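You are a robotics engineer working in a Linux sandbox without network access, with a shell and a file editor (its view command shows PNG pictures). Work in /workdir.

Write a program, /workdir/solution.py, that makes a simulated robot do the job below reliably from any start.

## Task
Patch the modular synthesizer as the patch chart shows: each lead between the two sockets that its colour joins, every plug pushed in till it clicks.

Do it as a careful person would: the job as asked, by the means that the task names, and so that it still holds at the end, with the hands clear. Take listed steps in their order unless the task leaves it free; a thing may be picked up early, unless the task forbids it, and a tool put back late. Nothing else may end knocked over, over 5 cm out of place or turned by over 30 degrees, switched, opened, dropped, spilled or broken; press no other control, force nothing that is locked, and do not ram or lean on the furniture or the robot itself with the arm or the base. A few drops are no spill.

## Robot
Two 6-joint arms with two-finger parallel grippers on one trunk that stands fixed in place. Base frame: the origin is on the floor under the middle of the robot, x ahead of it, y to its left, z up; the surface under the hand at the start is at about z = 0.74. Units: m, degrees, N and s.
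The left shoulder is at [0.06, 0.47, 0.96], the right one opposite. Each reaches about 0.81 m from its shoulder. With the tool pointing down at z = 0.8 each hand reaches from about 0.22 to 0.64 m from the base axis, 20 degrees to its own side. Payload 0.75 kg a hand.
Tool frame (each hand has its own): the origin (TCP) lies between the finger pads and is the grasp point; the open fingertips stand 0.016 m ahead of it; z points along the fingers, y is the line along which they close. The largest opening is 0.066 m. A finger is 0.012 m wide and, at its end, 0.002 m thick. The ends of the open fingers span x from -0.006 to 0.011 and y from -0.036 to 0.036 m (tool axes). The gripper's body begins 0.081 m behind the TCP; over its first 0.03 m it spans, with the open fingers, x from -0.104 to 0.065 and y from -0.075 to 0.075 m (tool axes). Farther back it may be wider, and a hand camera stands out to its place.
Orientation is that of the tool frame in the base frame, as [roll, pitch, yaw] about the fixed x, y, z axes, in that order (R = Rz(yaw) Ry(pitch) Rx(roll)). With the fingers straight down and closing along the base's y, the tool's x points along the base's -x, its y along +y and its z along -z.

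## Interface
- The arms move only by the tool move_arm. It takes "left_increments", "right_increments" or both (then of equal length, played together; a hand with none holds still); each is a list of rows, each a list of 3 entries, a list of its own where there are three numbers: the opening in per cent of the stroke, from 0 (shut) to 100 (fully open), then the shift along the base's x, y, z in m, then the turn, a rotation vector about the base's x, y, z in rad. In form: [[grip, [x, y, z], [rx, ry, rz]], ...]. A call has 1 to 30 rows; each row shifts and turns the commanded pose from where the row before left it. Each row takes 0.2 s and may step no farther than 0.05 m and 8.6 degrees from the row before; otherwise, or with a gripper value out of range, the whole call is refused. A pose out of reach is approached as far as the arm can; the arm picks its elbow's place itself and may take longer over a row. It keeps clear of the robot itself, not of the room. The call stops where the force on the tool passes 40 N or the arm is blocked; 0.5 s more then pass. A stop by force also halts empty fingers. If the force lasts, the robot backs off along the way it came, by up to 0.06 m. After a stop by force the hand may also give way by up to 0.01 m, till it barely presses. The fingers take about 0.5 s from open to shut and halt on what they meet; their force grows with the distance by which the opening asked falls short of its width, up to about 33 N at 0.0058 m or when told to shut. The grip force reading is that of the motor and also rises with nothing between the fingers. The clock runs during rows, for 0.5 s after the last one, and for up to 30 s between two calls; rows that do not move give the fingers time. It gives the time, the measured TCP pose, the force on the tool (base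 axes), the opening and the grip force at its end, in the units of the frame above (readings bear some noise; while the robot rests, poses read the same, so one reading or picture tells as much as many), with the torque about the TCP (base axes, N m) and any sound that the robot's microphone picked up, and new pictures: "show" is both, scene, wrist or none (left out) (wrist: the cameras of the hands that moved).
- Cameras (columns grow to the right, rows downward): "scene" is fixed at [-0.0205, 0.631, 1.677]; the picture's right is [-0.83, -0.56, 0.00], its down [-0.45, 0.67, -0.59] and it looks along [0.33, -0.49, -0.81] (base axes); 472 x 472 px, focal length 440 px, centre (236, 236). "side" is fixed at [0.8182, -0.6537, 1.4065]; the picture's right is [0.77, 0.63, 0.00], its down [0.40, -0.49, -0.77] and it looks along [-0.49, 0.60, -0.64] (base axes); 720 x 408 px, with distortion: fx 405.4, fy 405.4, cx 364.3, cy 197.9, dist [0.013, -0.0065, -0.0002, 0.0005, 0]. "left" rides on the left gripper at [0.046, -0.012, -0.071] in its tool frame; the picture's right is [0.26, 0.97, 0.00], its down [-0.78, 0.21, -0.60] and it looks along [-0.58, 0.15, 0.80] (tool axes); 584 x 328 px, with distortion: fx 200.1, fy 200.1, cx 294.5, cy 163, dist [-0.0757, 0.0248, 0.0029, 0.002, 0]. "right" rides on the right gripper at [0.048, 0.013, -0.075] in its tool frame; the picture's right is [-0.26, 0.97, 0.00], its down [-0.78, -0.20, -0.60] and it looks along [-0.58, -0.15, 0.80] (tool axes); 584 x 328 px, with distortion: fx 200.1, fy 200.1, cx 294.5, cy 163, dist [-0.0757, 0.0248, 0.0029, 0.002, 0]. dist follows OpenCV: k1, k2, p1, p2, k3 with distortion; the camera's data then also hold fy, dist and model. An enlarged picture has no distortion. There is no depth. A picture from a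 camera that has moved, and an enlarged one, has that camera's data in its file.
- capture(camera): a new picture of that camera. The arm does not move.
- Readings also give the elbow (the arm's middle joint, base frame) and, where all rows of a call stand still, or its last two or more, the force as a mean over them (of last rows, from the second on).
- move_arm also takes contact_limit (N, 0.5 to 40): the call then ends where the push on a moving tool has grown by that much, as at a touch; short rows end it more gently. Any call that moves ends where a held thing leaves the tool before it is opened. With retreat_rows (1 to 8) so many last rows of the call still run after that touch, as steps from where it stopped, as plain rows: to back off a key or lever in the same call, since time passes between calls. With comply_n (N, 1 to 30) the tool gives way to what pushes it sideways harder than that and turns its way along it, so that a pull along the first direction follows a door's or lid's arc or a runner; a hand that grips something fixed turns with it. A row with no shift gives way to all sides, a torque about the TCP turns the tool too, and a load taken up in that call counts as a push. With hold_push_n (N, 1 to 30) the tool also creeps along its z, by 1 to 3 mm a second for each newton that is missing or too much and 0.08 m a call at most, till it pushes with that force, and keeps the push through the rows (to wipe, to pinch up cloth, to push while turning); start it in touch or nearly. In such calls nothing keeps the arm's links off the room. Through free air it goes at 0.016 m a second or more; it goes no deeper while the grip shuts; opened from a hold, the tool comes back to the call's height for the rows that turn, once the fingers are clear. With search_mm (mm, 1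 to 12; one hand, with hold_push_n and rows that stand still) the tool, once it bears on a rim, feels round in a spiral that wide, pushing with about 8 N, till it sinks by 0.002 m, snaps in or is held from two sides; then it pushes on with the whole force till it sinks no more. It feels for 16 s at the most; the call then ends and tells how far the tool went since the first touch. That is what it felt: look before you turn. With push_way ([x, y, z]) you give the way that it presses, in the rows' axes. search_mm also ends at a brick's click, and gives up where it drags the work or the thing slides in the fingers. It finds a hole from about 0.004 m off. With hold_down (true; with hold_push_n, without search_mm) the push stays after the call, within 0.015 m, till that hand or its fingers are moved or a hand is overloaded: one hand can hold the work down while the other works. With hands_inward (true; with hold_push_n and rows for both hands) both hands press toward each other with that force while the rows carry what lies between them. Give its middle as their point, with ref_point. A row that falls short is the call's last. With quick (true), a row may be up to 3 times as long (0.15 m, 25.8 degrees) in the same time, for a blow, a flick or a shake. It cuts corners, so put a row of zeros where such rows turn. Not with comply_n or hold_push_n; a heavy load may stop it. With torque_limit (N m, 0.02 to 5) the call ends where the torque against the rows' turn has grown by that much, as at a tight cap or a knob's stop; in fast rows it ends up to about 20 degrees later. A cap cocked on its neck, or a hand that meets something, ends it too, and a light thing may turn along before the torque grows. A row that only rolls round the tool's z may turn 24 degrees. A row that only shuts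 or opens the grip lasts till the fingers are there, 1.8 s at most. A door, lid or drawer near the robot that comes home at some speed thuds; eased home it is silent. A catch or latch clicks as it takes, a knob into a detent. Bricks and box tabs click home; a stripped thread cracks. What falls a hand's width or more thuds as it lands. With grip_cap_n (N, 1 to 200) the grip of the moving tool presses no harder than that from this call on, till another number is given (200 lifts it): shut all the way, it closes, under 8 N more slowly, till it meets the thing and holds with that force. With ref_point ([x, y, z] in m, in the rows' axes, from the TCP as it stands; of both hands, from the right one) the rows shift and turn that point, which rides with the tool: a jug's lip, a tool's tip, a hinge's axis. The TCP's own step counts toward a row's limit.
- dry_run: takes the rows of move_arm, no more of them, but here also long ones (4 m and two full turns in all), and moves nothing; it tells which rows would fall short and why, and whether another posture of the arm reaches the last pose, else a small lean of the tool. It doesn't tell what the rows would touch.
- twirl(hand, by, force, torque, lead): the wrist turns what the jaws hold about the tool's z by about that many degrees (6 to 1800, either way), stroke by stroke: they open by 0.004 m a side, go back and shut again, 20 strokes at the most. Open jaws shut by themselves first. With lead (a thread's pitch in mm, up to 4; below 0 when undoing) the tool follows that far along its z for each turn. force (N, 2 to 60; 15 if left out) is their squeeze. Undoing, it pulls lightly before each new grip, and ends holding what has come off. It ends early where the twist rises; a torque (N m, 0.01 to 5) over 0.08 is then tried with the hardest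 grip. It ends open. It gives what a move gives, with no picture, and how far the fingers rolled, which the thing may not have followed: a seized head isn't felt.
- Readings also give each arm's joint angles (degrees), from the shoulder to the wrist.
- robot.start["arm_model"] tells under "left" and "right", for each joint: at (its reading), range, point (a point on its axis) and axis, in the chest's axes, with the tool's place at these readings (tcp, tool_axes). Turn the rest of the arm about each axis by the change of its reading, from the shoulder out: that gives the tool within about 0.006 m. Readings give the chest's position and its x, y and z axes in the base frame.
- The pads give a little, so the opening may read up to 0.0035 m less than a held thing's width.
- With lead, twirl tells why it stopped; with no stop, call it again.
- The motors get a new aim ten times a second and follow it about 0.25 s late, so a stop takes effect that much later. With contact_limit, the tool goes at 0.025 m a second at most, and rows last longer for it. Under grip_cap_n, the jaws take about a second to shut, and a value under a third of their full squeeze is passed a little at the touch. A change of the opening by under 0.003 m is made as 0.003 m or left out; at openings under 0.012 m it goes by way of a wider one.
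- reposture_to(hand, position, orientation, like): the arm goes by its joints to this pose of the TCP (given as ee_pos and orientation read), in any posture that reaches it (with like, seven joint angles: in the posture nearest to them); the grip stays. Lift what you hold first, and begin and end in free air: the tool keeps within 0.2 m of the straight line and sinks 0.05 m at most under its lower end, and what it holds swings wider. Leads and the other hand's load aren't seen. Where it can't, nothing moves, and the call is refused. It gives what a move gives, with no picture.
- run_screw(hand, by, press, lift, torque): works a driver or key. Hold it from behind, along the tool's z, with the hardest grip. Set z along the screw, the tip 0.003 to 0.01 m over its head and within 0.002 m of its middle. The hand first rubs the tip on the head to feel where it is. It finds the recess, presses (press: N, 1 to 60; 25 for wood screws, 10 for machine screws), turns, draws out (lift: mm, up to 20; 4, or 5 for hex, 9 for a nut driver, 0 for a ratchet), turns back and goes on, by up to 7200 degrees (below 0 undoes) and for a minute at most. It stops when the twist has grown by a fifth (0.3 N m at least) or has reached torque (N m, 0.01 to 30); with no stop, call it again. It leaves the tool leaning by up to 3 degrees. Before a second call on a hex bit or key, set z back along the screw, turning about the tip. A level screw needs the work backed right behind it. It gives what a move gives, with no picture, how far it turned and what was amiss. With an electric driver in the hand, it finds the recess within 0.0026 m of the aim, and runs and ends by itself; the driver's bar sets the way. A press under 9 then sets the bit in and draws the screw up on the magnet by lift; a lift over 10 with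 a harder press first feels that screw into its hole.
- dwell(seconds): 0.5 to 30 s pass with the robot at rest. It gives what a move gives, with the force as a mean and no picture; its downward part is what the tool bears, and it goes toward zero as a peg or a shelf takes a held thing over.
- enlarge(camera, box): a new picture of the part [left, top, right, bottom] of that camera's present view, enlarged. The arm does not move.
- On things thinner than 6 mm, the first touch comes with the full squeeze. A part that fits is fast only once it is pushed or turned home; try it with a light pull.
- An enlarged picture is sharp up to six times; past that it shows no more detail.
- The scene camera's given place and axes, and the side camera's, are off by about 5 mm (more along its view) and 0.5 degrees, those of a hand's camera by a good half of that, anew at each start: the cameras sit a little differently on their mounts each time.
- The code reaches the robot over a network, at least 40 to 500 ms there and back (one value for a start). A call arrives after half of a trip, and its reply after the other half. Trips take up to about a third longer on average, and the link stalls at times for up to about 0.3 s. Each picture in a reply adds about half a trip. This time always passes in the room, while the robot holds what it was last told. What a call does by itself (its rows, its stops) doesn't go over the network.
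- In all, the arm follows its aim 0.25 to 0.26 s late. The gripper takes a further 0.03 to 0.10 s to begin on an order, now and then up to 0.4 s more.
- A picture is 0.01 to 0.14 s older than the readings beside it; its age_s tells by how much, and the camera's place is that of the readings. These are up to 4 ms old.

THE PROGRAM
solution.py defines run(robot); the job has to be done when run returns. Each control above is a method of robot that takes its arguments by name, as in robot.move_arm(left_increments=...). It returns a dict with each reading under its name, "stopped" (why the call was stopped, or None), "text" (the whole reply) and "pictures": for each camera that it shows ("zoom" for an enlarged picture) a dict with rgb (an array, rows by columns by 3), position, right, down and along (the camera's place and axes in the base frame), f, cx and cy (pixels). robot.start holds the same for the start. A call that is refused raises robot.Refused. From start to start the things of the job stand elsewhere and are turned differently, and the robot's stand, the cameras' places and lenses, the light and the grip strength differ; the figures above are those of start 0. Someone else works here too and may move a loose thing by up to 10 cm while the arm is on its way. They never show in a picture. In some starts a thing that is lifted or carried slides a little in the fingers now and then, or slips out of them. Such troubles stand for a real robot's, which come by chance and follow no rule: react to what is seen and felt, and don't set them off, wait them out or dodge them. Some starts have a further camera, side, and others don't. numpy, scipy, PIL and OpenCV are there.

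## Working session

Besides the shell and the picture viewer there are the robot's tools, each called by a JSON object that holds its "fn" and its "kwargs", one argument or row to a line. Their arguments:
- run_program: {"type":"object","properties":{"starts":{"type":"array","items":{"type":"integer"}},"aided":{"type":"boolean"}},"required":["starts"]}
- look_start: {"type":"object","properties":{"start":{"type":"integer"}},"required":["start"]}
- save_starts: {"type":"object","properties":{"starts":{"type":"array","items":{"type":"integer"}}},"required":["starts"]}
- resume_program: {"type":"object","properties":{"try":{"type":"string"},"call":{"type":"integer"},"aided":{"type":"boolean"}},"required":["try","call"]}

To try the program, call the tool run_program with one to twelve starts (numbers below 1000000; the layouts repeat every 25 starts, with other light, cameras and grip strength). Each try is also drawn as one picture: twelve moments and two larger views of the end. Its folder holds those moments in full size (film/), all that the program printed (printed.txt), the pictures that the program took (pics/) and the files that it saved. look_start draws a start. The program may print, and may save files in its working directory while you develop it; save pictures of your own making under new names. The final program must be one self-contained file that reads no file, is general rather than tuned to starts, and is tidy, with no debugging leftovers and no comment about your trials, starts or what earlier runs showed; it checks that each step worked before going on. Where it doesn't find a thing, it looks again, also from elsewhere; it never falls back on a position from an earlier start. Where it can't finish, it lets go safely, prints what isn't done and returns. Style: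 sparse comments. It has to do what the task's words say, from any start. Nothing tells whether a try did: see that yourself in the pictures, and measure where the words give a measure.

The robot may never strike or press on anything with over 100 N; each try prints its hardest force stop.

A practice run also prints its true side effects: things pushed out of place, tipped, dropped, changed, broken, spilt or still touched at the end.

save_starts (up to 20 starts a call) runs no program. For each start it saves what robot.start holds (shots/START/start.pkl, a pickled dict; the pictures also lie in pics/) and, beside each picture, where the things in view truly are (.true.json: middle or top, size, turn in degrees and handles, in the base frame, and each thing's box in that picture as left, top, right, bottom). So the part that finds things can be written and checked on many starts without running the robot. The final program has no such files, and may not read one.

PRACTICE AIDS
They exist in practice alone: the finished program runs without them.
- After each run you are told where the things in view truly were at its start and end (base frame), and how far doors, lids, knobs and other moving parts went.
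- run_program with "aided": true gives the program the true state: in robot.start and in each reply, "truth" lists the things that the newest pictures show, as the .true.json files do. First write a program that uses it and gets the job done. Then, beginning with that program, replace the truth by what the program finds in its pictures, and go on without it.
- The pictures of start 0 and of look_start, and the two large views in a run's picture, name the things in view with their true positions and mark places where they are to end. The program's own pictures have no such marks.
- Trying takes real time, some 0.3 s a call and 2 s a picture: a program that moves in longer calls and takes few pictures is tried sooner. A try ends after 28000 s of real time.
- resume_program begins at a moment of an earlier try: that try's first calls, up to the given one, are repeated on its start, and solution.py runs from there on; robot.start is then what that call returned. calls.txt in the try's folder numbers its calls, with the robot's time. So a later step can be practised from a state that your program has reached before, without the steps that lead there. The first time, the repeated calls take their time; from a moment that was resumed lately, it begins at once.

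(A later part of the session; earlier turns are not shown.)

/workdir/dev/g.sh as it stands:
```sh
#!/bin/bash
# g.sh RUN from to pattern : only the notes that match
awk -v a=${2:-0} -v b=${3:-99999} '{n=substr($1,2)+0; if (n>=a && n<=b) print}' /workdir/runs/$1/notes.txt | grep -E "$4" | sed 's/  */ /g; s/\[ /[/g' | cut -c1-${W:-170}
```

{"fn": "run_program", "kwargs": {
  "starts": [156,157,151,165,150,152,153,154,158,162,169,173],
  "aided": true
}}

```text
start 156: the program ran to its end; ended at 1207 s after 575 calls; force stops 0; side effects: none; picture: runs/032_start156/film.png
truly, at the start (base frame, m): red synthesizer lead middle [0.3, -0.117, 0.743]; red synthesizer plug middle [0.445, -0.148, 0.747], turned 69.0 degrees; red synthesizer plug middle [0.429, -0.189, 0.747], turned 69.0 degrees; yellow synthesizer lead middle [0.401, 0.402, 0.743]; yellow synthesizer plug middle [0.529, 0.477, 0.747], turned 112.0 degrees; yellow synthesizer plug middle [0.545, 0.436, 0.747], turned 112.0 degrees; blue synthesizer lead middle [0.481, -0.075, 0.743]; blue synthesizer plug middle [0.621, -0.123, 0.747], turned 63.0 degrees; blue synthesizer plug middle [0.601, -0.163, 0.747], turned 63.0 degrees; green synthesizer lead middle [0.406, 0.649, 0.743]; green synthesizer plug middle [0.552, 0.621, 0.747], turned 70.0 degrees; green synthesizer plug middle [0.537, 0.579, 0.747], turned 70.0 degrees; orange synthesizer lead middle [0.3, 0.361, 0.744]; orange synthesizer plug middle [0.448, 0.368, 0.748], turned 86.0 degrees; orange synthesizer plug middle [0.444, 0.324, 0.747], turned 84.0 degrees; modular keys knob middle [0.532, 0.244, 0.807], turned to -0.0 degrees (shut -135.0, open 135.0)
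truly, at the end (base frame, m): red synthesizer lead middle [0.486, 0.141, 0.857]; red synthesizer plug middle [0.492, 0.232, 0.809], turned 46.0 degrees; red synthesizer plug middle [0.506, 0.167, 0.808], turned -148.0 degrees; yellow synthesizer lead middle [0.447, 0.127, 0.838]; yellow synthesizer plug middle [0.447, 0.222, 0.808], turned 95.0 degrees; yellow synthesizer plug middle [0.534, 0.038, 0.809], turned -16.0 degrees; blue synthesizer lead middle [0.451, 0.175, 0.849]; blue synthesizer plug middle [0.416, 0.148, 0.808], turned 21.0 degrees; blue synthesizer plug middle [0.52, 0.103, 0.808], turned 107.0 degrees; green synthesizer lead middle [0.526, 0.103, 0.862]; green synthesizer plug middle [0.548, -0.026, 0.808], turned 81.0 degrees; green synthesizer plug middle [0.43, 0.083, 0.808], turned -11.0 degrees; orange synthesizer lead middle [0.56, 0.051, 0.856]; orange synthesizer plug middle [0.489, 0.028, 0.808], turned -15.0 degrees; orange synthesizer plug middle [0.503, -0.036, 0.809], turned -74.0 degrees; modular keys knob middle [0.532, 0.24, 0.807], turned to 0.0 degrees (shut -135.0, open 135.0)
truly, parts that move: modular keys knob turns from -135 (shut) to 135 (open) degrees: -0 at the start, -0 to -0 on the way, 0 at the end; modular oscillator knob turns from -135 (shut) to 135 (open) degrees: -0 at the start, -0 to -0 on the way, 0 at the end; modular envelope knob turns from -135 (shut) to 135 (open) degrees: -0 at the start, -0 to -0 on the way, 0 at the end; modular amplifier knob turns from -135 (shut) to 135 (open) degrees: -0 at the start, -0 to -0 on the way, 0 at the end; modular filter knob turns from -135 (shut) to 135 (open) degrees: 0 at the start, 0 to 0 on the way, 0 at the end
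orange lead: the left hand missed the plug
All leads are patched.
time 1206.6

start 157: the program ran to its end; ended at 1412 s after 697 calls; force stops 1, the hardest at 40 N; side effects: none; picture: runs/032_start157/film.png
truly, at the start (base frame, m): red synthesizer lead middle [0.56, -0.203, 0.743]; red synthesizer plug middle [0.7, -0.25, 0.747], turned 63.0 degrees; red synthesizer plug middle [0.68, -0.29, 0.747], turned 63.0 degrees; yellow synthesizer lead middle [0.54, 0.215, 0.745]; yellow synthesizer plug middle [0.657, 0.302, 0.747], turned 114.0 degrees; yellow synthesizer plug middle [0.675, 0.261, 0.747], turned 114.0 degrees; blue synthesizer lead middle [0.319, -0.336, 0.742]; blue synthesizer plug middle [0.455, -0.395, 0.747], turned 59.0 degrees; blue synthesizer plug middle [0.432, -0.432, 0.747], turned 59.0 degrees; green synthesizer lead middle [0.372, 0.435, 0.743]; green synthesizer plug middle [0.521, 0.438, 0.747], turned 83.0 degrees; green synthesizer plug middle [0.515, 0.394, 0.747], turned 83.0 degrees; orange synthesizer lead middle [0.345, 0.312, 0.743]; orange synthesizer plug middle [0.474, 0.239, 0.747], turned 52.0 degrees; orange synthesizer plug middle [0.447, 0.204, 0.747], turned 52.0 degrees; modular keys knob middle [0.592, 0.063, 0.807], turned to -0.0 degrees (shut -135.0, open 135.0)
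truly, at the end (base frame, m): red synthesizer lead middle [0.577, -0.022, 0.841]; red synthesizer plug middle [0.539, 0.011, 0.809], turned -96.0 degrees; red synthesizer plug middle [0.555, 0.076, 0.808], turned 62.0 degrees; yellow synthesizer lead middle [0.541, 0.031, 0.839]; yellow synthesizer plug middle [0.508, -0.117, 0.808], turned 19.0 degrees; yellow synthesizer plug middle [0.51, 0.086, 0.809], turned -120.0 degrees; blue synthesizer lead middle [0.557, -0.036, 0.843]; blue synthesizer plug middle [0.45, 0.033, 0.808], turned -98.0 degrees; blue synthesizer plug middle [0.524, -0.053, 0.808], turned 137.0 degrees; green synthesizer lead middle [0.523, -0.052, 0.871]; green synthesizer plug middle [0.492, -0.181, 0.808], turned 68.0 degrees; green synthesizer plug middle [0.434, -0.031, 0.808], turned -14.0 degrees; orange synthesizer lead middle [0.527, -0.093, 0.875]; orange synthesizer plug middle [0.463, -0.106, 0.808], turned -16.0 degrees; orange synthesizer plug middle [0.448, -0.17, 0.808], turned -57.0 degrees; modular amplifier knob middle [0.532, -0.191, 0.807], turned to -0.0 degrees (shut -135.0, open 135.0)
truly, parts that move: modular keys knob turns from -135 (shut) to 135 (open) degrees: -0 at the start, -0 to -0 on the way, -0 at the end; modular amplifier knob turns from -135 (shut) to 135 (open) degrees: -0 at the start, -0 to -0 on the way, -0 at the end; modular oscillator knob turns from -135 (shut) to 135 (open) degrees: -0 at the start, -0 to -0 on the way, 0 at the end; modular envelope knob turns from -135 (shut) to 135 (open) degrees: -0 at the start, -0 to -0 on the way, 0 at the end; modular filter knob turns from -135 (shut) to 135 (open) degrees: -0 at the start, -0 to -0 on the way, 0 at the end
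yellow lead: the plug cannot be passed on as the left hand holds it
red lead: the left arm fell short: stopped in row 6 (left hand): the force on the tool passed its limit at 40 N (the readings are from after the stop); the commanded pose is now the measured one
red lead: the plug did not click
All leads are patched.
time 1411.5

start 151: the program ran to its end; ended at 1200 s after 564 calls; force stops 0; side effects: none; picture: runs/032_start151/film.png
truly, at the start (base frame, m): red synthesizer lead middle [0.472, -0.308, 0.743]; red synthesizer plug middle [0.62, -0.292, 0.747], turned 87.0 degrees; red synthesizer plug middle [0.618, -0.336, 0.747], turned 87.0 degrees; yellow synthesizer lead middle [0.478, 0.256, 0.743]; yellow synthesizer plug middle [0.607, 0.33, 0.747], turned 111.0 degrees; yellow synthesizer plug middle [0.623, 0.289, 0.747], turned 111.0 degrees; blue synthesizer lead middle [0.445, -0.504, 0.743]; blue synthesizer plug middle [0.569, -0.421, 0.747], turned 115.0 degrees; blue synthesizer plug middle [0.587, -0.461, 0.747], turned 115.0 degrees; green synthesizer lead middle [0.514, 0.512, 0.743]; green synthesizer plug middle [0.652, 0.456, 0.747], turned 59.0 degrees; green synthesizer plug middle [0.629, 0.418, 0.747], turned 59.0 degrees; orange synthesizer lead middle [0.385, 0.153, 0.743]; orange synthesizer plug middle [0.529, 0.19, 0.747], turned 96.0 degrees; orange synthesizer plug middle [0.534, 0.146, 0.747], turned 96.0 degrees; modular synthesizer middle [0.502, -0.073, 0.771], turned -81.0 degrees
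truly, at the end (base frame, m): red synthesizer lead middle [0.456, 0.001, 0.869]; red synthesizer plug middle [0.514, -0.004, 0.808], turned 75.0 degrees; red synthesizer plug middle [0.504, 0.061, 0.808], turned 127.0 degrees; yellow synthesizer lead middle [0.428, -0.031, 0.847]; yellow synthesizer plug middle [0.534, -0.134, 0.808], turned -31.0 degrees; yellow synthesizer plug middle [0.458, 0.054, 0.808], turned -173.0 degrees; blue synthesizer lead middle [0.431, -0.106, 0.829]; blue synthesizer plug middle [0.524, -0.069, 0.808], turned 138.0 degrees; blue synthesizer plug middle [0.423, -0.018, 0.808], turned 118.0 degrees; green synthesizer lead middle [0.541, -0.084, 0.848]; green synthesizer plug middle [0.433, -0.083, 0.808], turned 35.0 degrees; green synthesizer plug middle [0.544, -0.2, 0.808], turned -106.0 degrees; orange synthesizer lead middle [0.454, -0.147, 0.926]; orange synthesizer plug middle [0.488, -0.141, 0.808], turned -28.0 degrees; orange synthesizer plug middle [0.498, -0.207, 0.808], turned -179.0 degrees; modular amplifier knob middle [0.584, -0.194, 0.807], turned to 0.0 degrees (shut -135.0, open 135.0)
truly, parts that move: modular amplifier knob turns from -135 (shut) to 135 (open) degrees: -0 at the start, -0 to -0 on the way, 0 at the end; modular keys knob turns from -135 (shut) to 135 (open) degrees: -0 at the start, -0 to -0 on the way, 0 at the end; modular oscillator knob turns from -135 (shut) to 135 (open) degrees: -0 at the start, -0 to -0 on the way, 0 at the end; modular envelope knob turns from -135 (shut) to 135 (open) degrees: -0 at the start, -0 to -0 on the way, 0 at the end; modular filter knob turns from -135 (shut) to 135 (open) degrees: -0 at the start, -0 to -0 on the way, 0 at the end
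blue lead: the left arm fell short: out of reach
All leads are patched.
time 1199.3

start 165: the program ran to its end; ended at 1076 s after 511 calls; force stops 0; side effects: none; picture: runs/032_start165/film.png
truly, at the start (base frame, m): red synthesizer lead middle [0.386, -0.233, 0.743]; red synthesizer plug middle [0.531, -0.202, 0.747], turned 94.0 degrees; red synthesizer plug middle [0.533, -0.246, 0.747], turned 94.0 degrees; yellow synthesizer lead middle [0.467, 0.351, 0.743]; yellow synthesizer plug middle [0.588, 0.436, 0.747], turned 112.0 degrees; yellow synthesizer plug middle [0.608, 0.398, 0.747], turned 117.0 degrees; blue synthesizer lead middle [0.283, -0.345, 0.743]; blue synthesizer plug middle [0.418, -0.284, 0.747], turned 106.0 degrees; blue synthesizer plug middle [0.431, -0.326, 0.747], turned 106.0 degrees; green synthesizer lead middle [0.355, 0.517, 0.743]; green synthesizer plug middle [0.496, 0.565, 0.747], turned 100.0 degrees; green synthesizer plug middle [0.504, 0.521, 0.747], turned 100.0 degrees; orange synthesizer lead middle [0.383, 0.326, 0.747]; orange synthesizer plug middle [0.532, 0.319, 0.748], turned 74.0 degrees; orange synthesizer plug middle [0.522, 0.275, 0.748], turned 82.0 degrees; modular keys knob middle [0.497, 0.183, 0.807], turned to -0.0 degrees (shut -135.0, open 135.0)
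truly, at the end (base frame, m): red synthesizer lead middle [0.399, 0.113, 0.88]; red synthesizer plug middle [0.458, 0.172, 0.808], turned -24.0 degrees; red synthesizer plug middle [0.476, 0.108, 0.808], turned -158.0 degrees; yellow synthesizer lead middle [0.504, 0.127, 0.836]; yellow synthesizer plug middle [0.511, -0.019, 0.808], turned -5.0 degrees; yellow synthesizer plug middle [0.414, 0.159, 0.808], turned 178.0 degrees; blue synthesizer lead middle [0.393, 0.028, 0.826]; blue synthesizer plug middle [0.387, 0.083, 0.809], turned -23.0 degrees; blue synthesizer plug middle [0.493, 0.044, 0.808], turned -164.0 degrees; green synthesizer lead middle [0.498, 0.044, 0.858]; green synthesizer plug middle [0.529, -0.083, 0.808], turned 67.0 degrees; green synthesizer plug middle [0.405, 0.02, 0.808], turned -7.0 degrees; orange synthesizer lead middle [0.516, 0.006, 0.869]; orange synthesizer plug middle [0.467, -0.031, 0.808], turned 164.0 degrees; orange synthesizer plug middle [0.484, -0.095, 0.809], turned -125.0 degrees; modular keys knob middle [0.497, 0.183, 0.807], turned to -0.0 degrees (shut -135.0, open 135.0)
truly, parts that move: modular keys knob turns from -135 (shut) to 135 (open) degrees: -0 at the start, -0 to -0 on the way, -0 at the end; modular oscillator knob turns from -135 (shut) to 135 (open) degrees: -0 at the start, -0 to -0 on the way, -0 at the end; modular envelope knob turns from -135 (shut) to 135 (open) degrees: -0 at the start, -0 to -0 on the way, -0 at the end; modular amplifier knob turns from -135 (shut) to 135 (open) degrees: -0 at the start, -0 to -0 on the way, -0 at the end; modular filter knob turns from -135 (shut) to 135 (open) degrees: -0 at the start, -0 to -0 on the way, -0 at the end
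All leads are patched.
time 1075.3

start 150: the program ran to its end; ended at 1645 s after 795 calls; force stops 1, the hardest at 40 N; side effects: none; picture: runs/032_start150/film.png
truly, at the start (base frame, m): red synthesizer lead middle [0.341, -0.21, 0.743]; red synthesizer plug middle [0.49, -0.205, 0.747], turned 83.0 degrees; red synthesizer plug middle [0.484, -0.249, 0.747], turned 83.0 degrees; yellow synthesizer lead middle [0.291, 0.439, 0.743]; yellow synthesizer plug middle [0.439, 0.432, 0.747], turned 79.0 degrees; yellow synthesizer plug middle [0.431, 0.389, 0.747], turned 79.0 degrees; blue synthesizer lead middle [0.431, -0.392, 0.743]; blue synthesizer plug middle [0.549, -0.302, 0.747], turned 119.0 degrees; blue synthesizer plug middle [0.57, -0.341, 0.747], turned 119.0 degrees; green synthesizer lead middle [0.381, 0.549, 0.743]; green synthesizer plug middle [0.529, 0.534, 0.747], turned 76.0 degrees; green synthesizer plug middle [0.518, 0.492, 0.747], turned 76.0 degrees; orange synthesizer lead middle [0.414, 0.32, 0.743]; orange synthesizer plug middle [0.561, 0.301, 0.747], turned 74.0 degrees; orange synthesizer plug middle [0.549, 0.259, 0.747], turned 74.0 degrees; modular envelope knob middle [0.487, -0.044, 0.807], turned to -0.0 degrees (shut -135.0, open 135.0)
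truly, at the end (base frame, m): red synthesizer lead middle [0.454, 0.048, 0.854]; red synthesizer plug middle [0.466, 0.157, 0.808], turned -10.0 degrees; red synthesizer plug middle [0.46, 0.092, 0.808], turned -156.0 degrees; yellow synthesizer lead middle [0.44, 0.084, 0.841]; yellow synthesizer plug middle [0.447, -0.04, 0.808], turned -18.0 degrees; yellow synthesizer plug middle [0.42, 0.162, 0.808], turned 58.0 degrees; blue synthesizer lead middle [0.37, 0.011, 0.845]; blue synthesizer plug middle [0.368, 0.101, 0.808], turned -32.0 degrees; blue synthesizer plug middle [0.453, 0.026, 0.808], turned -163.0 degrees; green synthesizer lead middle [0.455, 0.024, 0.86]; green synthesizer plug middle [0.44, -0.105, 0.809], turned 63.0 degrees; green synthesizer plug middle [0.362, 0.035, 0.809], turned -9.0 degrees; orange synthesizer lead middle [0.353, -0.04, 0.919]; orange synthesizer plug middle [0.401, -0.035, 0.808], turned -18.0 degrees; orange synthesizer plug middle [0.394, -0.101, 0.808], turned 168.0 degrees; modular keys knob middle [0.507, 0.153, 0.807], turned to -0.0 degrees (shut -135.0, open 135.0)
truly, parts that move: modular envelope knob turns from -135 (shut) to 135 (open) degrees: -0 at the start, -0 to -0 on the way, -0 at the end; modular keys knob turns from -135 (shut) to 135 (open) degrees: -0 at the start, -0 to -0 on the way, -0 at the end; modular oscillator knob turns from -135 (shut) to 135 (open) degrees: -0 at the start, -0 to -0 on the way, -0 at the end; modular amplifier knob turns from -135 (shut) to 135 (open) degrees: -0 at the start, -0 to -0 on the way, -0 at the end; modular filter knob turns from -135 (shut) to 135 (open) degrees: -0 at the start, -0 to -0 on the way, -0 at the end
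yellow lead: the left arm fell short: stopped in row 12 (left hand): the force on the tool passed its limit at 40 N (the readings are from after the stop); the commanded pose is now the measured one
yellow lead: the plug is stuck
yellow lead: the plug did not click
yellow lead: the plug is stuck
yellow lead: the plug did not click
Not patched: yellow.
time 1644.8

start 152: the program ran to its end; ended at 1138 s after 482 calls; force stops 0; side effects: none; picture: runs/032_start152/film.png
truly, at the start (base frame, m): red synthesizer lead middle [0.323, -0.287, 0.743]; red synthesizer plug middle [0.465, -0.238, 0.747], turned 103.0 degrees; red synthesizer plug middle [0.468, -0.28, 0.747], turned 96.0 degrees; yellow synthesizer lead middle [0.462, 0.332, 0.743]; yellow synthesizer plug middle [0.608, 0.359, 0.747], turned 92.0 degrees; yellow synthesizer plug middle [0.609, 0.315, 0.747], turned 92.0 degrees; blue synthesizer lead middle [0.34, -0.343, 0.744]; blue synthesizer plug middle [0.487, -0.391, 0.747], turned 62.0 degrees; blue synthesizer plug middle [0.455, -0.426, 0.747], turned 71.0 degrees; green synthesizer lead middle [0.342, 0.565, 0.743]; green synthesizer plug middle [0.476, 0.501, 0.747], turned 56.0 degrees; green synthesizer plug middle [0.452, 0.464, 0.747], turned 56.0 degrees; orange synthesizer lead middle [0.466, 0.244, 0.743]; orange synthesizer plug middle [0.612, 0.266, 0.747], turned 90.0 degrees; orange synthesizer plug middle [0.613, 0.222, 0.747], turned 90.0 degrees; modular synthesizer middle [0.459, -0.001, 0.771], turned -85.0 degrees
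truly, at the end (base frame, m): red synthesizer lead middle [0.512, 0.033, 0.849]; red synthesizer plug middle [0.469, 0.132, 0.808], turned -52.0 degrees; red synthesizer plug middle [0.475, 0.067, 0.808], turned 11.0 degrees; yellow synthesizer lead middle [0.388, 0.038, 0.847]; yellow synthesizer plug middle [0.423, 0.128, 0.809], turned 144.0 degrees; yellow synthesizer plug middle [0.487, -0.065, 0.808], turned -22.0 degrees; blue synthesizer lead middle [0.394, -0.037, 0.831]; blue synthesizer plug middle [0.481, 0.001, 0.809], turned -168.0 degrees; blue synthesizer plug middle [0.383, 0.058, 0.808], turned 97.0 degrees; green synthesizer lead middle [0.486, 0.001, 0.863]; green synthesizer plug middle [0.493, -0.13, 0.808], turned 59.0 degrees; green synthesizer plug middle [0.389, -0.007, 0.808], turned -11.0 degrees; orange synthesizer lead middle [0.505, -0.043, 0.864]; orange synthesizer plug middle [0.441, -0.069, 0.808], turned 51.0 degrees; orange synthesizer plug middle [0.447, -0.135, 0.808], turned -71.0 degrees; modular keys knob middle [0.51, 0.136, 0.807], turned to -0.0 degrees (shut -135.0, open 135.0)
truly, parts that move: modular keys knob turns from -135 (shut) to 135 (open) degrees: -0 at the start, -0 to -0 on the way, -0 at the end; modular oscillator knob turns from -135 (shut) to 135 (open) degrees: -0 at the start, -0 to -0 on the way, -0 at the end; modular amplifier knob turns from -135 (shut) to 135 (open) degrees: -0 at the start, -0 to -0 on the way, -0 at the end; modular envelope knob turns from -135 (shut) to 135 (open) degrees: -0 at the start, -0 to -0 on the way, -0 at the end; modular filter knob turns from -135 (shut) to 135 (open) degrees: -0 at the start, -0 to -0 on the way, 0 at the end
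All leads are patched.
time 1137.0

start 153: the program ran to its end; ended at 1239 s after 630 calls; force stops 0; side effects: none; picture: runs/032_start153/film.png
truly, at the start (base frame, m): red synthesizer lead middle [0.337, -0.286, 0.743]; red synthesizer plug middle [0.485, -0.305, 0.747], turned 74.0 degrees; red synthesizer plug middle [0.472, -0.347, 0.747], turned 74.0 degrees; yellow synthesizer lead middle [0.313, 0.333, 0.744]; yellow synthesizer plug middle [0.461, 0.35, 0.747], turned 88.0 degrees; yellow synthesizer plug middle [0.459, 0.306, 0.747], turned 88.0 degrees; blue synthesizer lead middle [0.303, -0.461, 0.743]; blue synthesizer plug middle [0.448, -0.429, 0.747], turned 94.0 degrees; blue synthesizer plug middle [0.451, -0.472, 0.747], turned 94.0 degrees; green synthesizer lead middle [0.407, 0.313, 0.743]; green synthesizer plug middle [0.552, 0.344, 0.747], turned 94.0 degrees; green synthesizer plug middle [0.555, 0.3, 0.747], turned 94.0 degrees; orange synthesizer lead middle [0.34, 0.23, 0.743]; orange synthesizer plug middle [0.485, 0.199, 0.747], turned 69.0 degrees; orange synthesizer plug middle [0.47, 0.158, 0.747], turned 69.0 degrees; modular keys knob middle [0.469, 0.064, 0.807], turned to -0.0 degrees (shut -135.0, open 135.0)
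truly, at the end (base frame, m): red synthesizer lead middle [0.479, -0.036, 0.845]; red synthesizer plug middle [0.429, 0.059, 0.808], turned -107.0 degrees; red synthesizer plug middle [0.437, -0.006, 0.808], turned 40.0 degrees; yellow synthesizer lead middle [0.351, -0.028, 0.855]; yellow synthesizer plug middle [0.383, 0.053, 0.808], turned 31.0 degrees; yellow synthesizer plug middle [0.453, -0.137, 0.808], turned -23.0 degrees; blue synthesizer lead middle [0.341, -0.068, 0.821]; blue synthesizer plug middle [0.346, -0.018, 0.808], turned 10.0 degrees; blue synthesizer plug middle [0.445, -0.072, 0.809], turned -170.0 degrees; green synthesizer lead middle [0.402, -0.191, 0.852]; green synthesizer plug middle [0.354, -0.083, 0.808], turned -40.0 degrees; green synthesizer plug middle [0.461, -0.203, 0.808], turned -174.0 degrees; orange synthesizer lead middle [0.475, -0.117, 0.856]; orange synthesizer plug middle [0.416, -0.209, 0.808], turned 27.0 degrees; orange synthesizer plug middle [0.407, -0.143, 0.808], turned -49.0 degrees; modular amplifier knob middle [0.502, -0.198, 0.807], turned to 0.0 degrees (shut -135.0, open 135.0)
truly, parts that move: modular keys knob turns from -135 (shut) to 135 (open) degrees: -0 at the start, -0 to -0 on the way, 0 at the end; modular amplifier knob turns from -135 (shut) to 135 (open) degrees: -0 at the start, -0 to -0 on the way, 0 at the end; modular oscillator knob turns from -135 (shut) to 135 (open) degrees: -0 at the start, -0 to -0 on the way, 0 at the end; modular envelope knob turns from -135 (shut) to 135 (open) degrees: -0 at the start, -0 to -0 on the way, 0 at the end; modular filter knob turns from -135 (shut) to 135 (open) degrees: -0 at the start, -0 to -0 on the way, 0 at the end
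yellow lead: the plug was not seen in the left hand
All leads are patched.
time 1239.3

start 154: the program ran to its end; ended at 1178 s after 577 calls; force stops 0; side effects: none; picture: runs/032_start154/film.png
truly, at the start (base frame, m): red synthesizer lead middle [0.423, -0.406, 0.743]; red synthesizer plug middle [0.563, -0.357, 0.747], turned 101.0 degrees; red synthesizer plug middle [0.571, -0.4, 0.747], turned 101.0 degrees; yellow synthesizer lead middle [0.438, 0.31, 0.743]; yellow synthesizer plug middle [0.584, 0.28, 0.747], turned 68.0 degrees; yellow synthesizer plug middle [0.567, 0.24, 0.747], turned 71.0 degrees; blue synthesizer lead middle [0.457, -0.542, 0.743]; blue synthesizer plug middle [0.591, -0.478, 0.747], turned 107.0 degrees; blue synthesizer plug middle [0.604, -0.52, 0.747], turned 107.0 degrees; green synthesizer lead middle [0.374, 0.301, 0.744]; green synthesizer plug middle [0.502, 0.373, 0.748], turned 106.0 degrees; green synthesizer plug middle [0.52, 0.334, 0.747], turned 108.0 degrees; orange synthesizer lead middle [0.494, 0.094, 0.743]; orange synthesizer plug middle [0.639, 0.08, 0.747], turned 82.0 degrees; orange synthesizer plug middle [0.633, 0.036, 0.747], turned 82.0 degrees; modular amplifier knob middle [0.495, -0.227, 0.807], turned to -0.0 degrees (shut -135.0, open 135.0)
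truly, at the end (base frame, m): red synthesizer lead middle [0.499, -0.063, 0.845]; red synthesizer plug middle [0.457, -0.028, 0.808], turned -170.0 degrees; red synthesizer plug middle [0.459, 0.038, 0.808], turned 71.0 degrees; yellow synthesizer lead middle [0.364, -0.047, 0.886]; yellow synthesizer plug middle [0.455, -0.16, 0.808], turned 5.0 degrees; yellow synthesizer plug middle [0.413, 0.039, 0.808], turned -151.0 degrees; blue synthesizer lead middle [0.366, -0.123, 0.836]; blue synthesizer plug middle [0.456, -0.094, 0.808], turned -178.0 degrees; blue synthesizer plug middle [0.365, -0.026, 0.808], turned 76.0 degrees; green synthesizer lead middle [0.389, -0.158, 0.839]; green synthesizer plug middle [0.364, -0.092, 0.808], turned -1.0 degrees; green synthesizer plug middle [0.454, -0.226, 0.808], turned -128.0 degrees; orange synthesizer lead middle [0.494, -0.17, 0.861]; orange synthesizer plug middle [0.409, -0.159, 0.808], turned -42.0 degrees; orange synthesizer plug middle [0.408, -0.225, 0.808], turned -41.0 degrees; modular amplifier knob middle [0.495, -0.227, 0.807], turned to 0.0 degrees (shut -135.0, open 135.0)
truly, parts that move: modular amplifier knob turns from -135 (shut) to 135 (open) degrees: -0 at the start, -0 to -0 on the way, 0 at the end; modular keys knob turns from -135 (shut) to 135 (open) degrees: -0 at the start, -0 to -0 on the way, -0 at the end; modular oscillator knob turns from -135 (shut) to 135 (open) degrees: -0 at the start, -0 to -0 on the way, 0 at the end; modular envelope knob turns from -135 (shut) to 135 (open) degrees: -0 at the start, -0 to -0 on the way, 0 at the end; modular filter knob turns from -135 (shut) to 135 (open) degrees: -0 at the start, -0 to -0 on the way, 0 at the end
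orange lead: the left hand missed the plug
orange lead: the left arm fell short: stopped in row 4 (left hand): the held thing left the tool; the commanded pose is now the measured one
orange lead: the left arm fell short: stopped in row 15 (left hand): the held thing left the tool; the commanded pose is now the measured one
All leads are patched.
time 1177.9

start 158: the program ran to its end; ended at 1407 s after 551 calls; force stops 0; side effects: none; picture: runs/032_start158/film.png
truly, at the start (base frame, m): red synthesizer lead middle [0.428, -0.375, 0.744]; red synthesizer plug middle [0.573, -0.343, 0.747], turned 95.0 degrees; red synthesizer plug middle [0.575, -0.388, 0.747], turned 92.0 degrees; yellow synthesizer lead middle [0.37, 0.276, 0.743]; yellow synthesizer plug middle [0.518, 0.282, 0.747], turned 84.0 degrees; yellow synthesizer plug middle [0.513, 0.238, 0.747], turned 84.0 degrees; blue synthesizer lead middle [0.351, -0.412, 0.743]; blue synthesizer plug middle [0.495, -0.437, 0.748], turned 71.0 degrees; blue synthesizer plug middle [0.486, -0.479, 0.747], turned 72.0 degrees; green synthesizer lead middle [0.292, 0.409, 0.743]; green synthesizer plug middle [0.44, 0.416, 0.747], turned 85.0 degrees; green synthesizer plug middle [0.436, 0.373, 0.747], turned 85.0 degrees; orange synthesizer lead middle [0.354, 0.132, 0.743]; orange synthesizer plug middle [0.498, 0.166, 0.747], turned 95.0 degrees; orange synthesizer plug middle [0.502, 0.122, 0.747], turned 95.0 degrees; modular keys knob middle [0.554, 0.039, 0.807], turned to -0.0 degrees (shut -135.0, open 135.0)
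truly, at the end (base frame, m): red synthesizer lead middle [0.472, 0.0, 0.836]; red synthesizer plug middle [0.527, -0.034, 0.808], turned -139.0 degrees; red synthesizer plug middle [0.514, 0.031, 0.808], turned -138.0 degrees; yellow synthesizer lead middle [0.443, -0.064, 0.85]; yellow synthesizer plug middle [0.554, -0.163, 0.808], turned -29.0 degrees; yellow synthesizer plug middle [0.469, 0.021, 0.808], turned -172.0 degrees; blue synthesizer lead middle [0.563, -0.085, 0.854]; blue synthesizer plug middle [0.541, -0.099, 0.808], turned 136.0 degrees; blue synthesizer plug middle [0.437, -0.053, 0.808], turned -167.0 degrees; green synthesizer lead middle [0.554, -0.103, 0.89]; green synthesizer plug middle [0.567, -0.228, 0.808], turned 50.0 degrees; green synthesizer plug middle [0.45, -0.117, 0.808], turned -18.0 degrees; orange synthesizer lead middle [0.488, -0.142, 0.899]; orange synthesizer plug middle [0.509, -0.173, 0.808], turned -30.0 degrees; orange synthesizer plug middle [0.522, -0.237, 0.809], turned -161.0 degrees; modular amplifier knob middle [0.607, -0.22, 0.807], turned to 0.0 degrees (shut -135.0, open 135.0)
truly, parts that move: modular keys knob turns from -135 (shut) to 135 (open) degrees: -0 at the start, -0 to -0 on the way, 0 at the end; modular amplifier knob turns from -135 (shut) to 135 (open) degrees: -0 at the start, -0 to -0 on the way, 0 at the end; modular oscillator knob turns from -135 (shut) to 135 (open) degrees: -0 at the start, -0 to -0 on the way, 0 at the end; modular envelope knob turns from -135 (shut) to 135 (open) degrees: -0 at the start, -0 to -0 on the way, 0 at the end; modular filter knob turns from -135 (shut) to 135 (open) degrees: -0 at the start, -0 to -0 on the way, 0 at the end
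red lead: the right hand missed the plug
red lead: the right hand missed the plug
All leads are patched.
time 1405.8

start 162: the program ran to its end; ended at 1144 s after 524 calls; force stops 0; side effects: none; picture: runs/032_start162/film.png
truly, at the start (base frame, m): red synthesizer lead middle [0.385, -0.245, 0.745]; red synthesizer plug middle [0.526, -0.199, 0.747], turned 100.0 degrees; red synthesizer plug middle [0.533, -0.241, 0.747], turned 94.0 degrees; yellow synthesizer lead middle [0.522, 0.392, 0.743]; yellow synthesizer plug middle [0.66, 0.441, 0.747], turned 105.0 degrees; yellow synthesizer plug middle [0.672, 0.398, 0.747], turned 99.0 degrees; blue synthesizer lead middle [0.387, -0.282, 0.743]; blue synthesizer plug middle [0.531, -0.315, 0.747], turned 74.0 degrees; blue synthesizer plug middle [0.517, -0.355, 0.747], turned 70.0 degrees; green synthesizer lead middle [0.418, 0.426, 0.743]; green synthesizer plug middle [0.538, 0.518, 0.747], turned 125.0 degrees; green synthesizer plug middle [0.55, 0.485, 0.747], turned 120.0 degrees; orange synthesizer lead middle [0.357, 0.304, 0.743]; orange synthesizer plug middle [0.504, 0.327, 0.747], turned 90.0 degrees; orange synthesizer plug middle [0.504, 0.283, 0.747], turned 90.0 degrees; modular synthesizer middle [0.498, 0.052, 0.771], turned -93.0 degrees
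truly, at the end (base frame, m): red synthesizer lead middle [0.582, 0.115, 0.824]; red synthesizer plug middle [0.523, 0.117, 0.808], turned 24.0 degrees; red synthesizer plug middle [0.527, 0.183, 0.808], turned 87.0 degrees; yellow synthesizer lead middle [0.46, 0.095, 0.835]; yellow synthesizer plug middle [0.481, 0.185, 0.808], turned -45.0 degrees; yellow synthesizer plug middle [0.516, -0.015, 0.808], turned 55.0 degrees; blue synthesizer lead middle [0.446, 0.035, 0.839]; blue synthesizer plug middle [0.431, 0.122, 0.808], turned -17.0 degrees; blue synthesizer plug middle [0.52, 0.051, 0.808], turned -148.0 degrees; green synthesizer lead middle [0.425, -0.045, 0.845]; green synthesizer plug middle [0.428, 0.056, 0.808], turned -7.0 degrees; green synthesizer plug middle [0.513, -0.081, 0.808], turned -175.0 degrees; orange synthesizer lead middle [0.403, -0.029, 0.894]; orange synthesizer plug middle [0.47, -0.012, 0.808], turned -16.0 degrees; orange synthesizer plug middle [0.467, -0.078, 0.808], turned -155.0 degrees; modular keys knob middle [0.568, 0.181, 0.807], turned to -0.0 degrees (shut -135.0, open 135.0)
truly, parts that move: modular keys knob turns from -135 (shut) to 135 (open) degrees: -0 at the start, -0 to -0 on the way, -0 at the end; modular oscillator knob turns from -135 (shut) to 135 (open) degrees: -0 at the start, -0 to -0 on the way, -0 at the end; modular amplifier knob turns from -135 (shut) to 135 (open) degrees: -0 at the start, -0 to -0 on the way, -0 at the end; modular envelope knob turns from -135 (shut) to 135 (open) degrees: -0 at the start, -0 to -0 on the way, -0 at the end; modular filter knob turns from -135 (shut) to 135 (open) degrees: -0 at the start, -0 to -0 on the way, 0 at the end
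All leads are patched.
time 1143.9

start 169: the program ran to its end; ended at 1056 s after 496 calls; force stops 0; side effects: none; picture: runs/032_start169/film.png
truly, at the start (base frame, m): red synthesizer lead middle [0.368, -0.33, 0.743]; red synthesizer plug middle [0.497, -0.258, 0.747], turned 110.0 degrees; red synthesizer plug middle [0.513, -0.299, 0.747], turned 110.0 degrees; yellow synthesizer lead middle [0.321, 0.426, 0.744]; yellow synthesizer plug middle [0.46, 0.38, 0.748], turned 61.0 degrees; yellow synthesizer plug middle [0.443, 0.337, 0.747], turned 63.0 degrees; blue synthesizer lead middle [0.434, -0.412, 0.743]; blue synthesizer plug middle [0.572, -0.358, 0.747], turned 103.0 degrees; blue synthesizer plug middle [0.582, -0.401, 0.747], turned 103.0 degrees; green synthesizer lead middle [0.437, 0.429, 0.743]; green synthesizer plug middle [0.584, 0.459, 0.747], turned 94.0 degrees; green synthesizer plug middle [0.584, 0.416, 0.747], turned 94.0 degrees; orange synthesizer lead middle [0.393, 0.277, 0.743]; orange synthesizer plug middle [0.542, 0.285, 0.747], turned 85.0 degrees; orange synthesizer plug middle [0.537, 0.241, 0.747], turned 85.0 degrees; modular envelope knob middle [0.513, -0.087, 0.807], turned to -0.0 degrees (shut -135.0, open 135.0)
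truly, at the end (base frame, m): red synthesizer lead middle [0.49, 0.013, 0.867]; red synthesizer plug middle [0.528, 0.115, 0.809], turned -11.0 degrees; red synthesizer plug middle [0.51, 0.051, 0.808], turned -158.0 degrees; yellow synthesizer lead middle [0.541, 0.057, 0.84]; yellow synthesizer plug middle [0.473, -0.075, 0.808], turned -26.0 degrees; yellow synthesizer plug middle [0.484, 0.127, 0.808], turned 150.0 degrees; blue synthesizer lead middle [0.412, -0.013, 0.848]; blue synthesizer plug middle [0.421, 0.077, 0.808], turned 68.0 degrees; blue synthesizer plug middle [0.492, -0.012, 0.808], turned -163.0 degrees; green synthesizer lead middle [0.379, -0.083, 0.846]; green synthesizer plug middle [0.403, 0.013, 0.808], turned -13.0 degrees; green synthesizer plug middle [0.455, -0.139, 0.808], turned 155.0 degrees; orange synthesizer lead middle [0.469, -0.028, 0.873]; orange synthesizer plug middle [0.411, -0.126, 0.808], turned 52.0 degrees; orange synthesizer plug middle [0.429, -0.063, 0.808], turned -26.0 degrees; modular amplifier knob middle [0.494, -0.15, 0.807], turned to -0.0 degrees (shut -135.0, open 135.0)
truly, parts that move: modular envelope knob turns from -135 (shut) to 135 (open) degrees: -0 at the start, -0 to -0 on the way, -0 at the end; modular amplifier knob turns from -135 (shut) to 135 (open) degrees: -0 at the start, -0 to -0 on the way, -0 at the end; modular oscillator knob turns from -135 (shut) to 135 (open) degrees: -0 at the start, -0 to -0 on the way, -0 at the end; modular keys knob turns from -135 (shut) to 135 (open) degrees: -0 at the start, -0 to -0 on the way, -0 at the end; modular filter knob turns from -135 (shut) to 135 (open) degrees: -0 at the start, -0 to -0 on the way, 0 at the end
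All leads are patched.
time 1056.0

start 173: the program ran to its end; ended at 1144 s after 547 calls; force stops 0; side effects: none; picture: runs/032_start173/film.png
truly, at the start (base frame, m): red synthesizer lead middle [0.51, -0.422, 0.748]; red synthesizer plug middle [0.617, -0.322, 0.747], turned 124.0 degrees; red synthesizer plug middle [0.642, -0.359, 0.747], turned 124.0 degrees; yellow synthesizer lead middle [0.337, 0.255, 0.743]; yellow synthesizer plug middle [0.485, 0.266, 0.747], turned 86.0 degrees; yellow synthesizer plug middle [0.482, 0.223, 0.747], turned 86.0 degrees; blue synthesizer lead middle [0.403, -0.39, 0.743]; blue synthesizer plug middle [0.541, -0.446, 0.747], turned 59.0 degrees; blue synthesizer plug middle [0.518, -0.484, 0.747], turned 59.0 degrees; green synthesizer lead middle [0.311, 0.416, 0.742]; green synthesizer plug middle [0.455, 0.382, 0.747], turned 69.0 degrees; green synthesizer plug middle [0.44, 0.342, 0.747], turned 69.0 degrees; orange synthesizer lead middle [0.445, 0.183, 0.743]; orange synthesizer plug middle [0.592, 0.215, 0.747], turned 87.0 degrees; orange synthesizer plug middle [0.59, 0.171, 0.747], turned 87.0 degrees; modular keys knob middle [0.546, 0.054, 0.807], turned to -0.0 degrees (shut -135.0, open 135.0)
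truly, at the end (base frame, m): red synthesizer lead middle [0.541, -0.055, 0.844]; red synthesizer plug middle [0.511, -0.015, 0.808], turned -162.0 degrees; red synthesizer plug middle [0.505, 0.05, 0.808], turned 67.0 degrees; yellow synthesizer lead middle [0.422, -0.037, 0.858]; yellow synthesizer plug middle [0.524, -0.147, 0.808], turned -29.0 degrees; yellow synthesizer plug middle [0.459, 0.046, 0.809], turned -173.0 degrees; blue synthesizer lead middle [0.444, -0.13, 0.842]; blue synthesizer plug middle [0.518, -0.081, 0.808], turned -79.0 degrees; blue synthesizer plug middle [0.42, -0.024, 0.808], turned -168.0 degrees; green synthesizer lead middle [0.436, -0.181, 0.83]; green synthesizer plug middle [0.426, -0.09, 0.808], turned -49.0 degrees; green synthesizer plug middle [0.531, -0.212, 0.808], turned 156.0 degrees; orange synthesizer lead middle [0.534, -0.121, 0.853]; orange synthesizer plug middle [0.479, -0.151, 0.808], turned -32.0 degrees; orange synthesizer plug middle [0.485, -0.217, 0.808], turned 163.0 degrees; modular amplifier knob middle [0.572, -0.208, 0.807], turned to 0.0 degrees (shut -135.0, open 135.0)
truly, parts that move: modular keys knob turns from -135 (shut) to 135 (open) degrees: -0 at the start, -0 to -0 on the way, 0 at the end; modular amplifier knob turns from -135 (shut) to 135 (open) degrees: -0 at the start, -0 to -0 on the way, 0 at the end; modular oscillator knob turns from -135 (shut) to 135 (open) degrees: -0 at the start, -0 to -0 on the way, 0 at the end; modular envelope knob turns from -135 (shut) to 135 (open) degrees: -0 at the start, -0 to -0 on the way, 0 at the end; modular filter knob turns from -135 (shut) to 135 (open) degrees: -0 at the start, -0 to -0 on the way, -0 at the end
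blue lead: the left arm fell short: out of reach
All leads are patched.
time 1143.4
```

```bash
cd /workdir/dev; ./g.sh 032_start150 0 9999 'TROUBLE|SLIP|LEANS' ; n=$(./g.sh 032_start150 0 9999 'TROUBLE' | head -1 | sed 's/\[\([0-9]*\).*/\1/'); W=200 ./g.sh 032_start150 $((n-16)) $((n+60)) 'press|rebound|stands|on plug|TROUBLE|#|down|ring|cable|sweep|resync|insert plan'
```

```text
[550 1174s] TROUBLE the left arm fell short: stopped in row 12 (left hand): the force on the tool passed its limit at 40 N (the readings are from after the stop); the com
[578 1241s] TROUBLE the plug is stuck
[590 1265s] TROUBLE the plug did not click
[728 1532s] TROUBLE the plug is stuck
[741 1557s] TROUBLE the plug did not click
[534 1133s] stands (3, 1) [0.06 -0.02 -0.57] 1.42 False
[535 1133s] stands (4, 1) [-0.07 -0.02 -1.96] -0.04 False
[535 1133s] insert plan left (0, 1) [31.83 23.23] 0.02 [-41.44 31.81 95.3 2.81 29.73 -5.7 ]
[535 1133s] insert plan right (0, 1) [-65.87 43.02] 1.37 [60.03 70.45 31.45 -0.27 35.08 0.39]
[539 1145s] stands (0, 1) [0.03 0.09 2.13] 1.73 False
[541 1150s] on plug 7.20
[542 1153s] press 6 [0.35 0.1 3.8 ] [-4. 3.1 11.4] 10
[543 1156s] press 14 [0.26 0.21 3.28] [-2.9 1.8 22.4] 10
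[544 1159s] press 20 [0.23 0.46 3. ] [-4.1 2.9 27.9] 10
[545 1162s] press 25 [0.07 0.73 2.19] [-5.1 5.1 31.3] 10
[546 1165s] press 29 [0.19 0.94 1.98] [-6.2 5.1 35.8] 10
[547 1168s] # stopped in row 12 (left hand): the force on the tool passed its limit at 40 N (the readings are from after the stop); the commanded pose is now the measured one ['stops so far: 1, the ha
[548 1170s] # None ['stops so far: 1, the hardest at 40 N']
[549 1171s] # None ['stops so far: 1, the hardest at 40 N']
[550 1174s] # None ['stops so far: 1, the hardest at 40 N']
[550 1174s] TROUBLE the left arm fell short: stopped in row 12 (left hand): the force on the tool passed its limit at 40 N (the readings are from after the stop); the commanded pose is now the measure
[552 1176s] insert plan left (0, 1) [19.09 22.53] 0.05 [-43.7 35.9 94.65 14.67 28.77 -30.14]
[552 1176s] insert plan right (0, 1) [-75.83 44.98] 2.88 [57.63 74.07 30.23 16.11 32.38 -22.36]
[553 1176s] resync left [-0.02 -0.03 -0.01 -0.07 0.03 -0.08]
[554 1178s] # None ['stops so far: 1, the hardest at 40 N']
[555 1180s] # None ['stops so far: 1, the hardest at 40 N']
[556 1180s] stands (0, 1) [0.09 -0.33 5.66] 1.65 False
[557 1183s] # None ['stops so far: 1, the hardest at 40 N']
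[558 1185s] # None ['stops so far: 1, the hardest at 40 N']
[558 1185s] on plug 13.60
[559 1188s] # None ['stops so far: 1, the hardest at 40 N']
[559 1188s] press -5 [-0.3 0.47 0.36] [3.1 -2. -14.3] 10
[560 1191s] # None ['stops so far: 1, the hardest at 40 N']
[560 1191s] press -10 [-0.81 0.47 0.66] [3.4 -2.4 -16.9] 10
[561 1194s] # None ['stops so far: 1, the hardest at 40 N']
[561 1194s] press -15 [-0.5 -0.12 1.36] [0.5 -0.3 -18.2] 10
[562 1197s] # None ['stops so far: 1, the hardest at 40 N']
[562 1197s] press -20 [0.04 -0.46 3.39] [-2.7 2.5 -20.7] 10
[563 1200s] # None ['stops so far: 1, the hardest at 40 N']
[563 1200s] press -25 [-0.06 -0.47 4.57] [-0.2 -1.2 -24.9] 10
[564 1203s] # None ['stops so far: 1, the hardest at 40 N']
[564 1203s] press -28 [0.25 -0.46 5.08] [3.4 -4.5 -26.7] 10
[565 1206s] # None ['stops so far: 1, the hardest at 40 N']
[565 1206s] press -28 [0.5 -0.51 5.79] [-2. 1.4 -26.9] 10
[566 1209s] # None ['stops so far: 1, the hardest at 40 N']
[566 1209s] press -28 [0.4 -0.61 7.17] [2.9 -3.9 -25.9] 10
[567 1212s] # None ['stops so far: 1, the hardest at 40 N']
[567 1212s] press -28 [0.41 -0.5 7.67] [-0.1 -2. -26.8] 10
[568 1215s] # None ['stops so far: 1, the hardest at 40 N']
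[568 1215s] press -28 [0.39 -0.71 8.29] [3.9 -3.7 -26.3] 10
[569 1219s] # None ['stops so far: 1, the hardest at 40 N']
[569 1219s] press -28 [0.53 -0.48 8.98] [3.5 -3.3 -26. ] 10
[570 1222s] # None ['stops so far: 1, the hardest at 40 N']
[570 1222s] press -28 [0.61 -0.59 9.49] [5.2 -4.6 -26.3] 10
[571 1225s] # None ['stops so far: 1, the hardest at 40 N']
[571 1225s] press -28 [0.74 -0.65 10.4 ] [4.2 -4.9 -26.3] 10
[572 1228s] # None ['stops so far: 1, the hardest at 40 N']
[572 1228s] press -28 [0.93 -0.47 11.21] [4.8 -6.5 -23.8] 10
[573 1231s] # None ['stops so far: 1, the hardest at 40 N']
[573 1231s] press -28 [0.95 -0.46 12.2 ] [-0.6 -0.3 -26. ] 10
[574 1234s] # None ['stops so far: 1, the hardest at 40 N']
[574 1234s] press -28 [1.17 -0.72 13.11] [2.5 -4.3 -24.4] 10
[575 1235s] # None ['stops so far: 1, the hardest at 40 N']
[576 1237s] # None ['stops so far: 1, the hardest at 40 N']
[577 1238s] # None ['stops so far: 1, the hardest at 40 N']
[578 1241s] # None ['stops so far: 1, the hardest at 40 N']
[578 1241s] TROUBLE the plug is stuck
[580 1243s] insert plan left (0, 1) [19.15 22.52] 0.05 [-43.69 35.9 94.65 14.6 28.77 -30.01]
[580 1243s] insert plan right (0, 1) [-75.81 45.05] 2.88 [57.63 74.03 30.36 16.16 32.24 -22.4 ]
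[581 1244s] # None ['stops so far: 1, the hardest at 40 N']
[582 1247s] # None ['stops so far: 1, the hardest at 40 N']
[583 1247s] stands (0, 1) [0.01 0.13 -11.24] 1.78 True
[584 1249s] # None ['stops so far: 1, the hardest at 40 N']
[585 1250s] # None ['stops so far: 1, the hardest at 40 N']
[585 1250s] on plug 13.60
[586 1254s] # None ['stops so far: 1, the hardest at 40 N']
[586 1254s] press -5 [0.06 0.05 14.62] [0.7 0. -7.2] 10
[587 1257s] # None ['heard: pop', 'stops so far: 1, the hardest at 40 N']
[587 1257s] press -5 [0.92 -0.16 20.89] [-1.4 -0.2 -2.9] 10
[588 1260s] # None ['stops so far: 1, the hardest at 40 N']
[588 1260s] press -5 [4.14 -0.62 31.5 ] [1. 0.7 -2.8] 10
[589 1263s] # None ['stops so far: 1, the hardest at 40 N']
[589 1263s] press -5 [4.9 1.22 41.72] [-1. 0.5 -2.5] 10
[590 1265s] # None ['stops so far: 1, the hardest at 40 N']
[590 1265s] TROUBLE the plug did not click
[592 1266s] put down left [447.99 287.1 769.98] [14.47 31.96 183.43] 3.26
[593 1274s] # None ['stops so far: 1, the hardest at 40 N']
[594 1277s] # None ['stops so far: 1, the hardest at 40 N']
[595 1278s] # None ['stops so far: 1, the hardest at 40 N']
[596 1280s] # None ['stops so far: 1, the hardest at 40 N']
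[597 1285s] # None ['stops so far: 1, the hardest at 40 N']
[597 1285s] insert plan left (0, 1) [18.87 22.53] 0.05 [-43.74 35.91 94.63 14.84 28.83 -30.53]
[597 1285s] insert plan right (0, 1) [-75.89 44.87] 2.89 [57.62 74.16 30. 16.05 32.65 -22.33]
[598 1288s] # None ['stops so far: 1, the hardest at 40 N']
[600 1291s] # None ['stops so far: 1, the hardest at 40 N']
[601 1292s] # None ['stops so far: 1, the hardest at 40 N']
[602 1293s] # None ['stops so far: 1, the hardest at 40 N']
[603 1294s] # None ['stops so far: 1, the hardest at 40 N']
[604 1296s] # None ['stops so far: 1, the hardest at 40 N']
[607 1301s] # None ['stops so far: 1, the hardest at 40 N']
[608 1301s] insert plan left (0, 1) [19.02 22.52] 0.05 [-43.71 35.91 94.64 14.71 28.8 -30.25]
[608 1301s] insert plan right (0, 1) [-75.83 45.06] 2.89 [57.62 74.02 30.38 16.21 32.22 -22.46]
[609 1306s] # None ['stops so far: 1, the hardest at 40 N']
```

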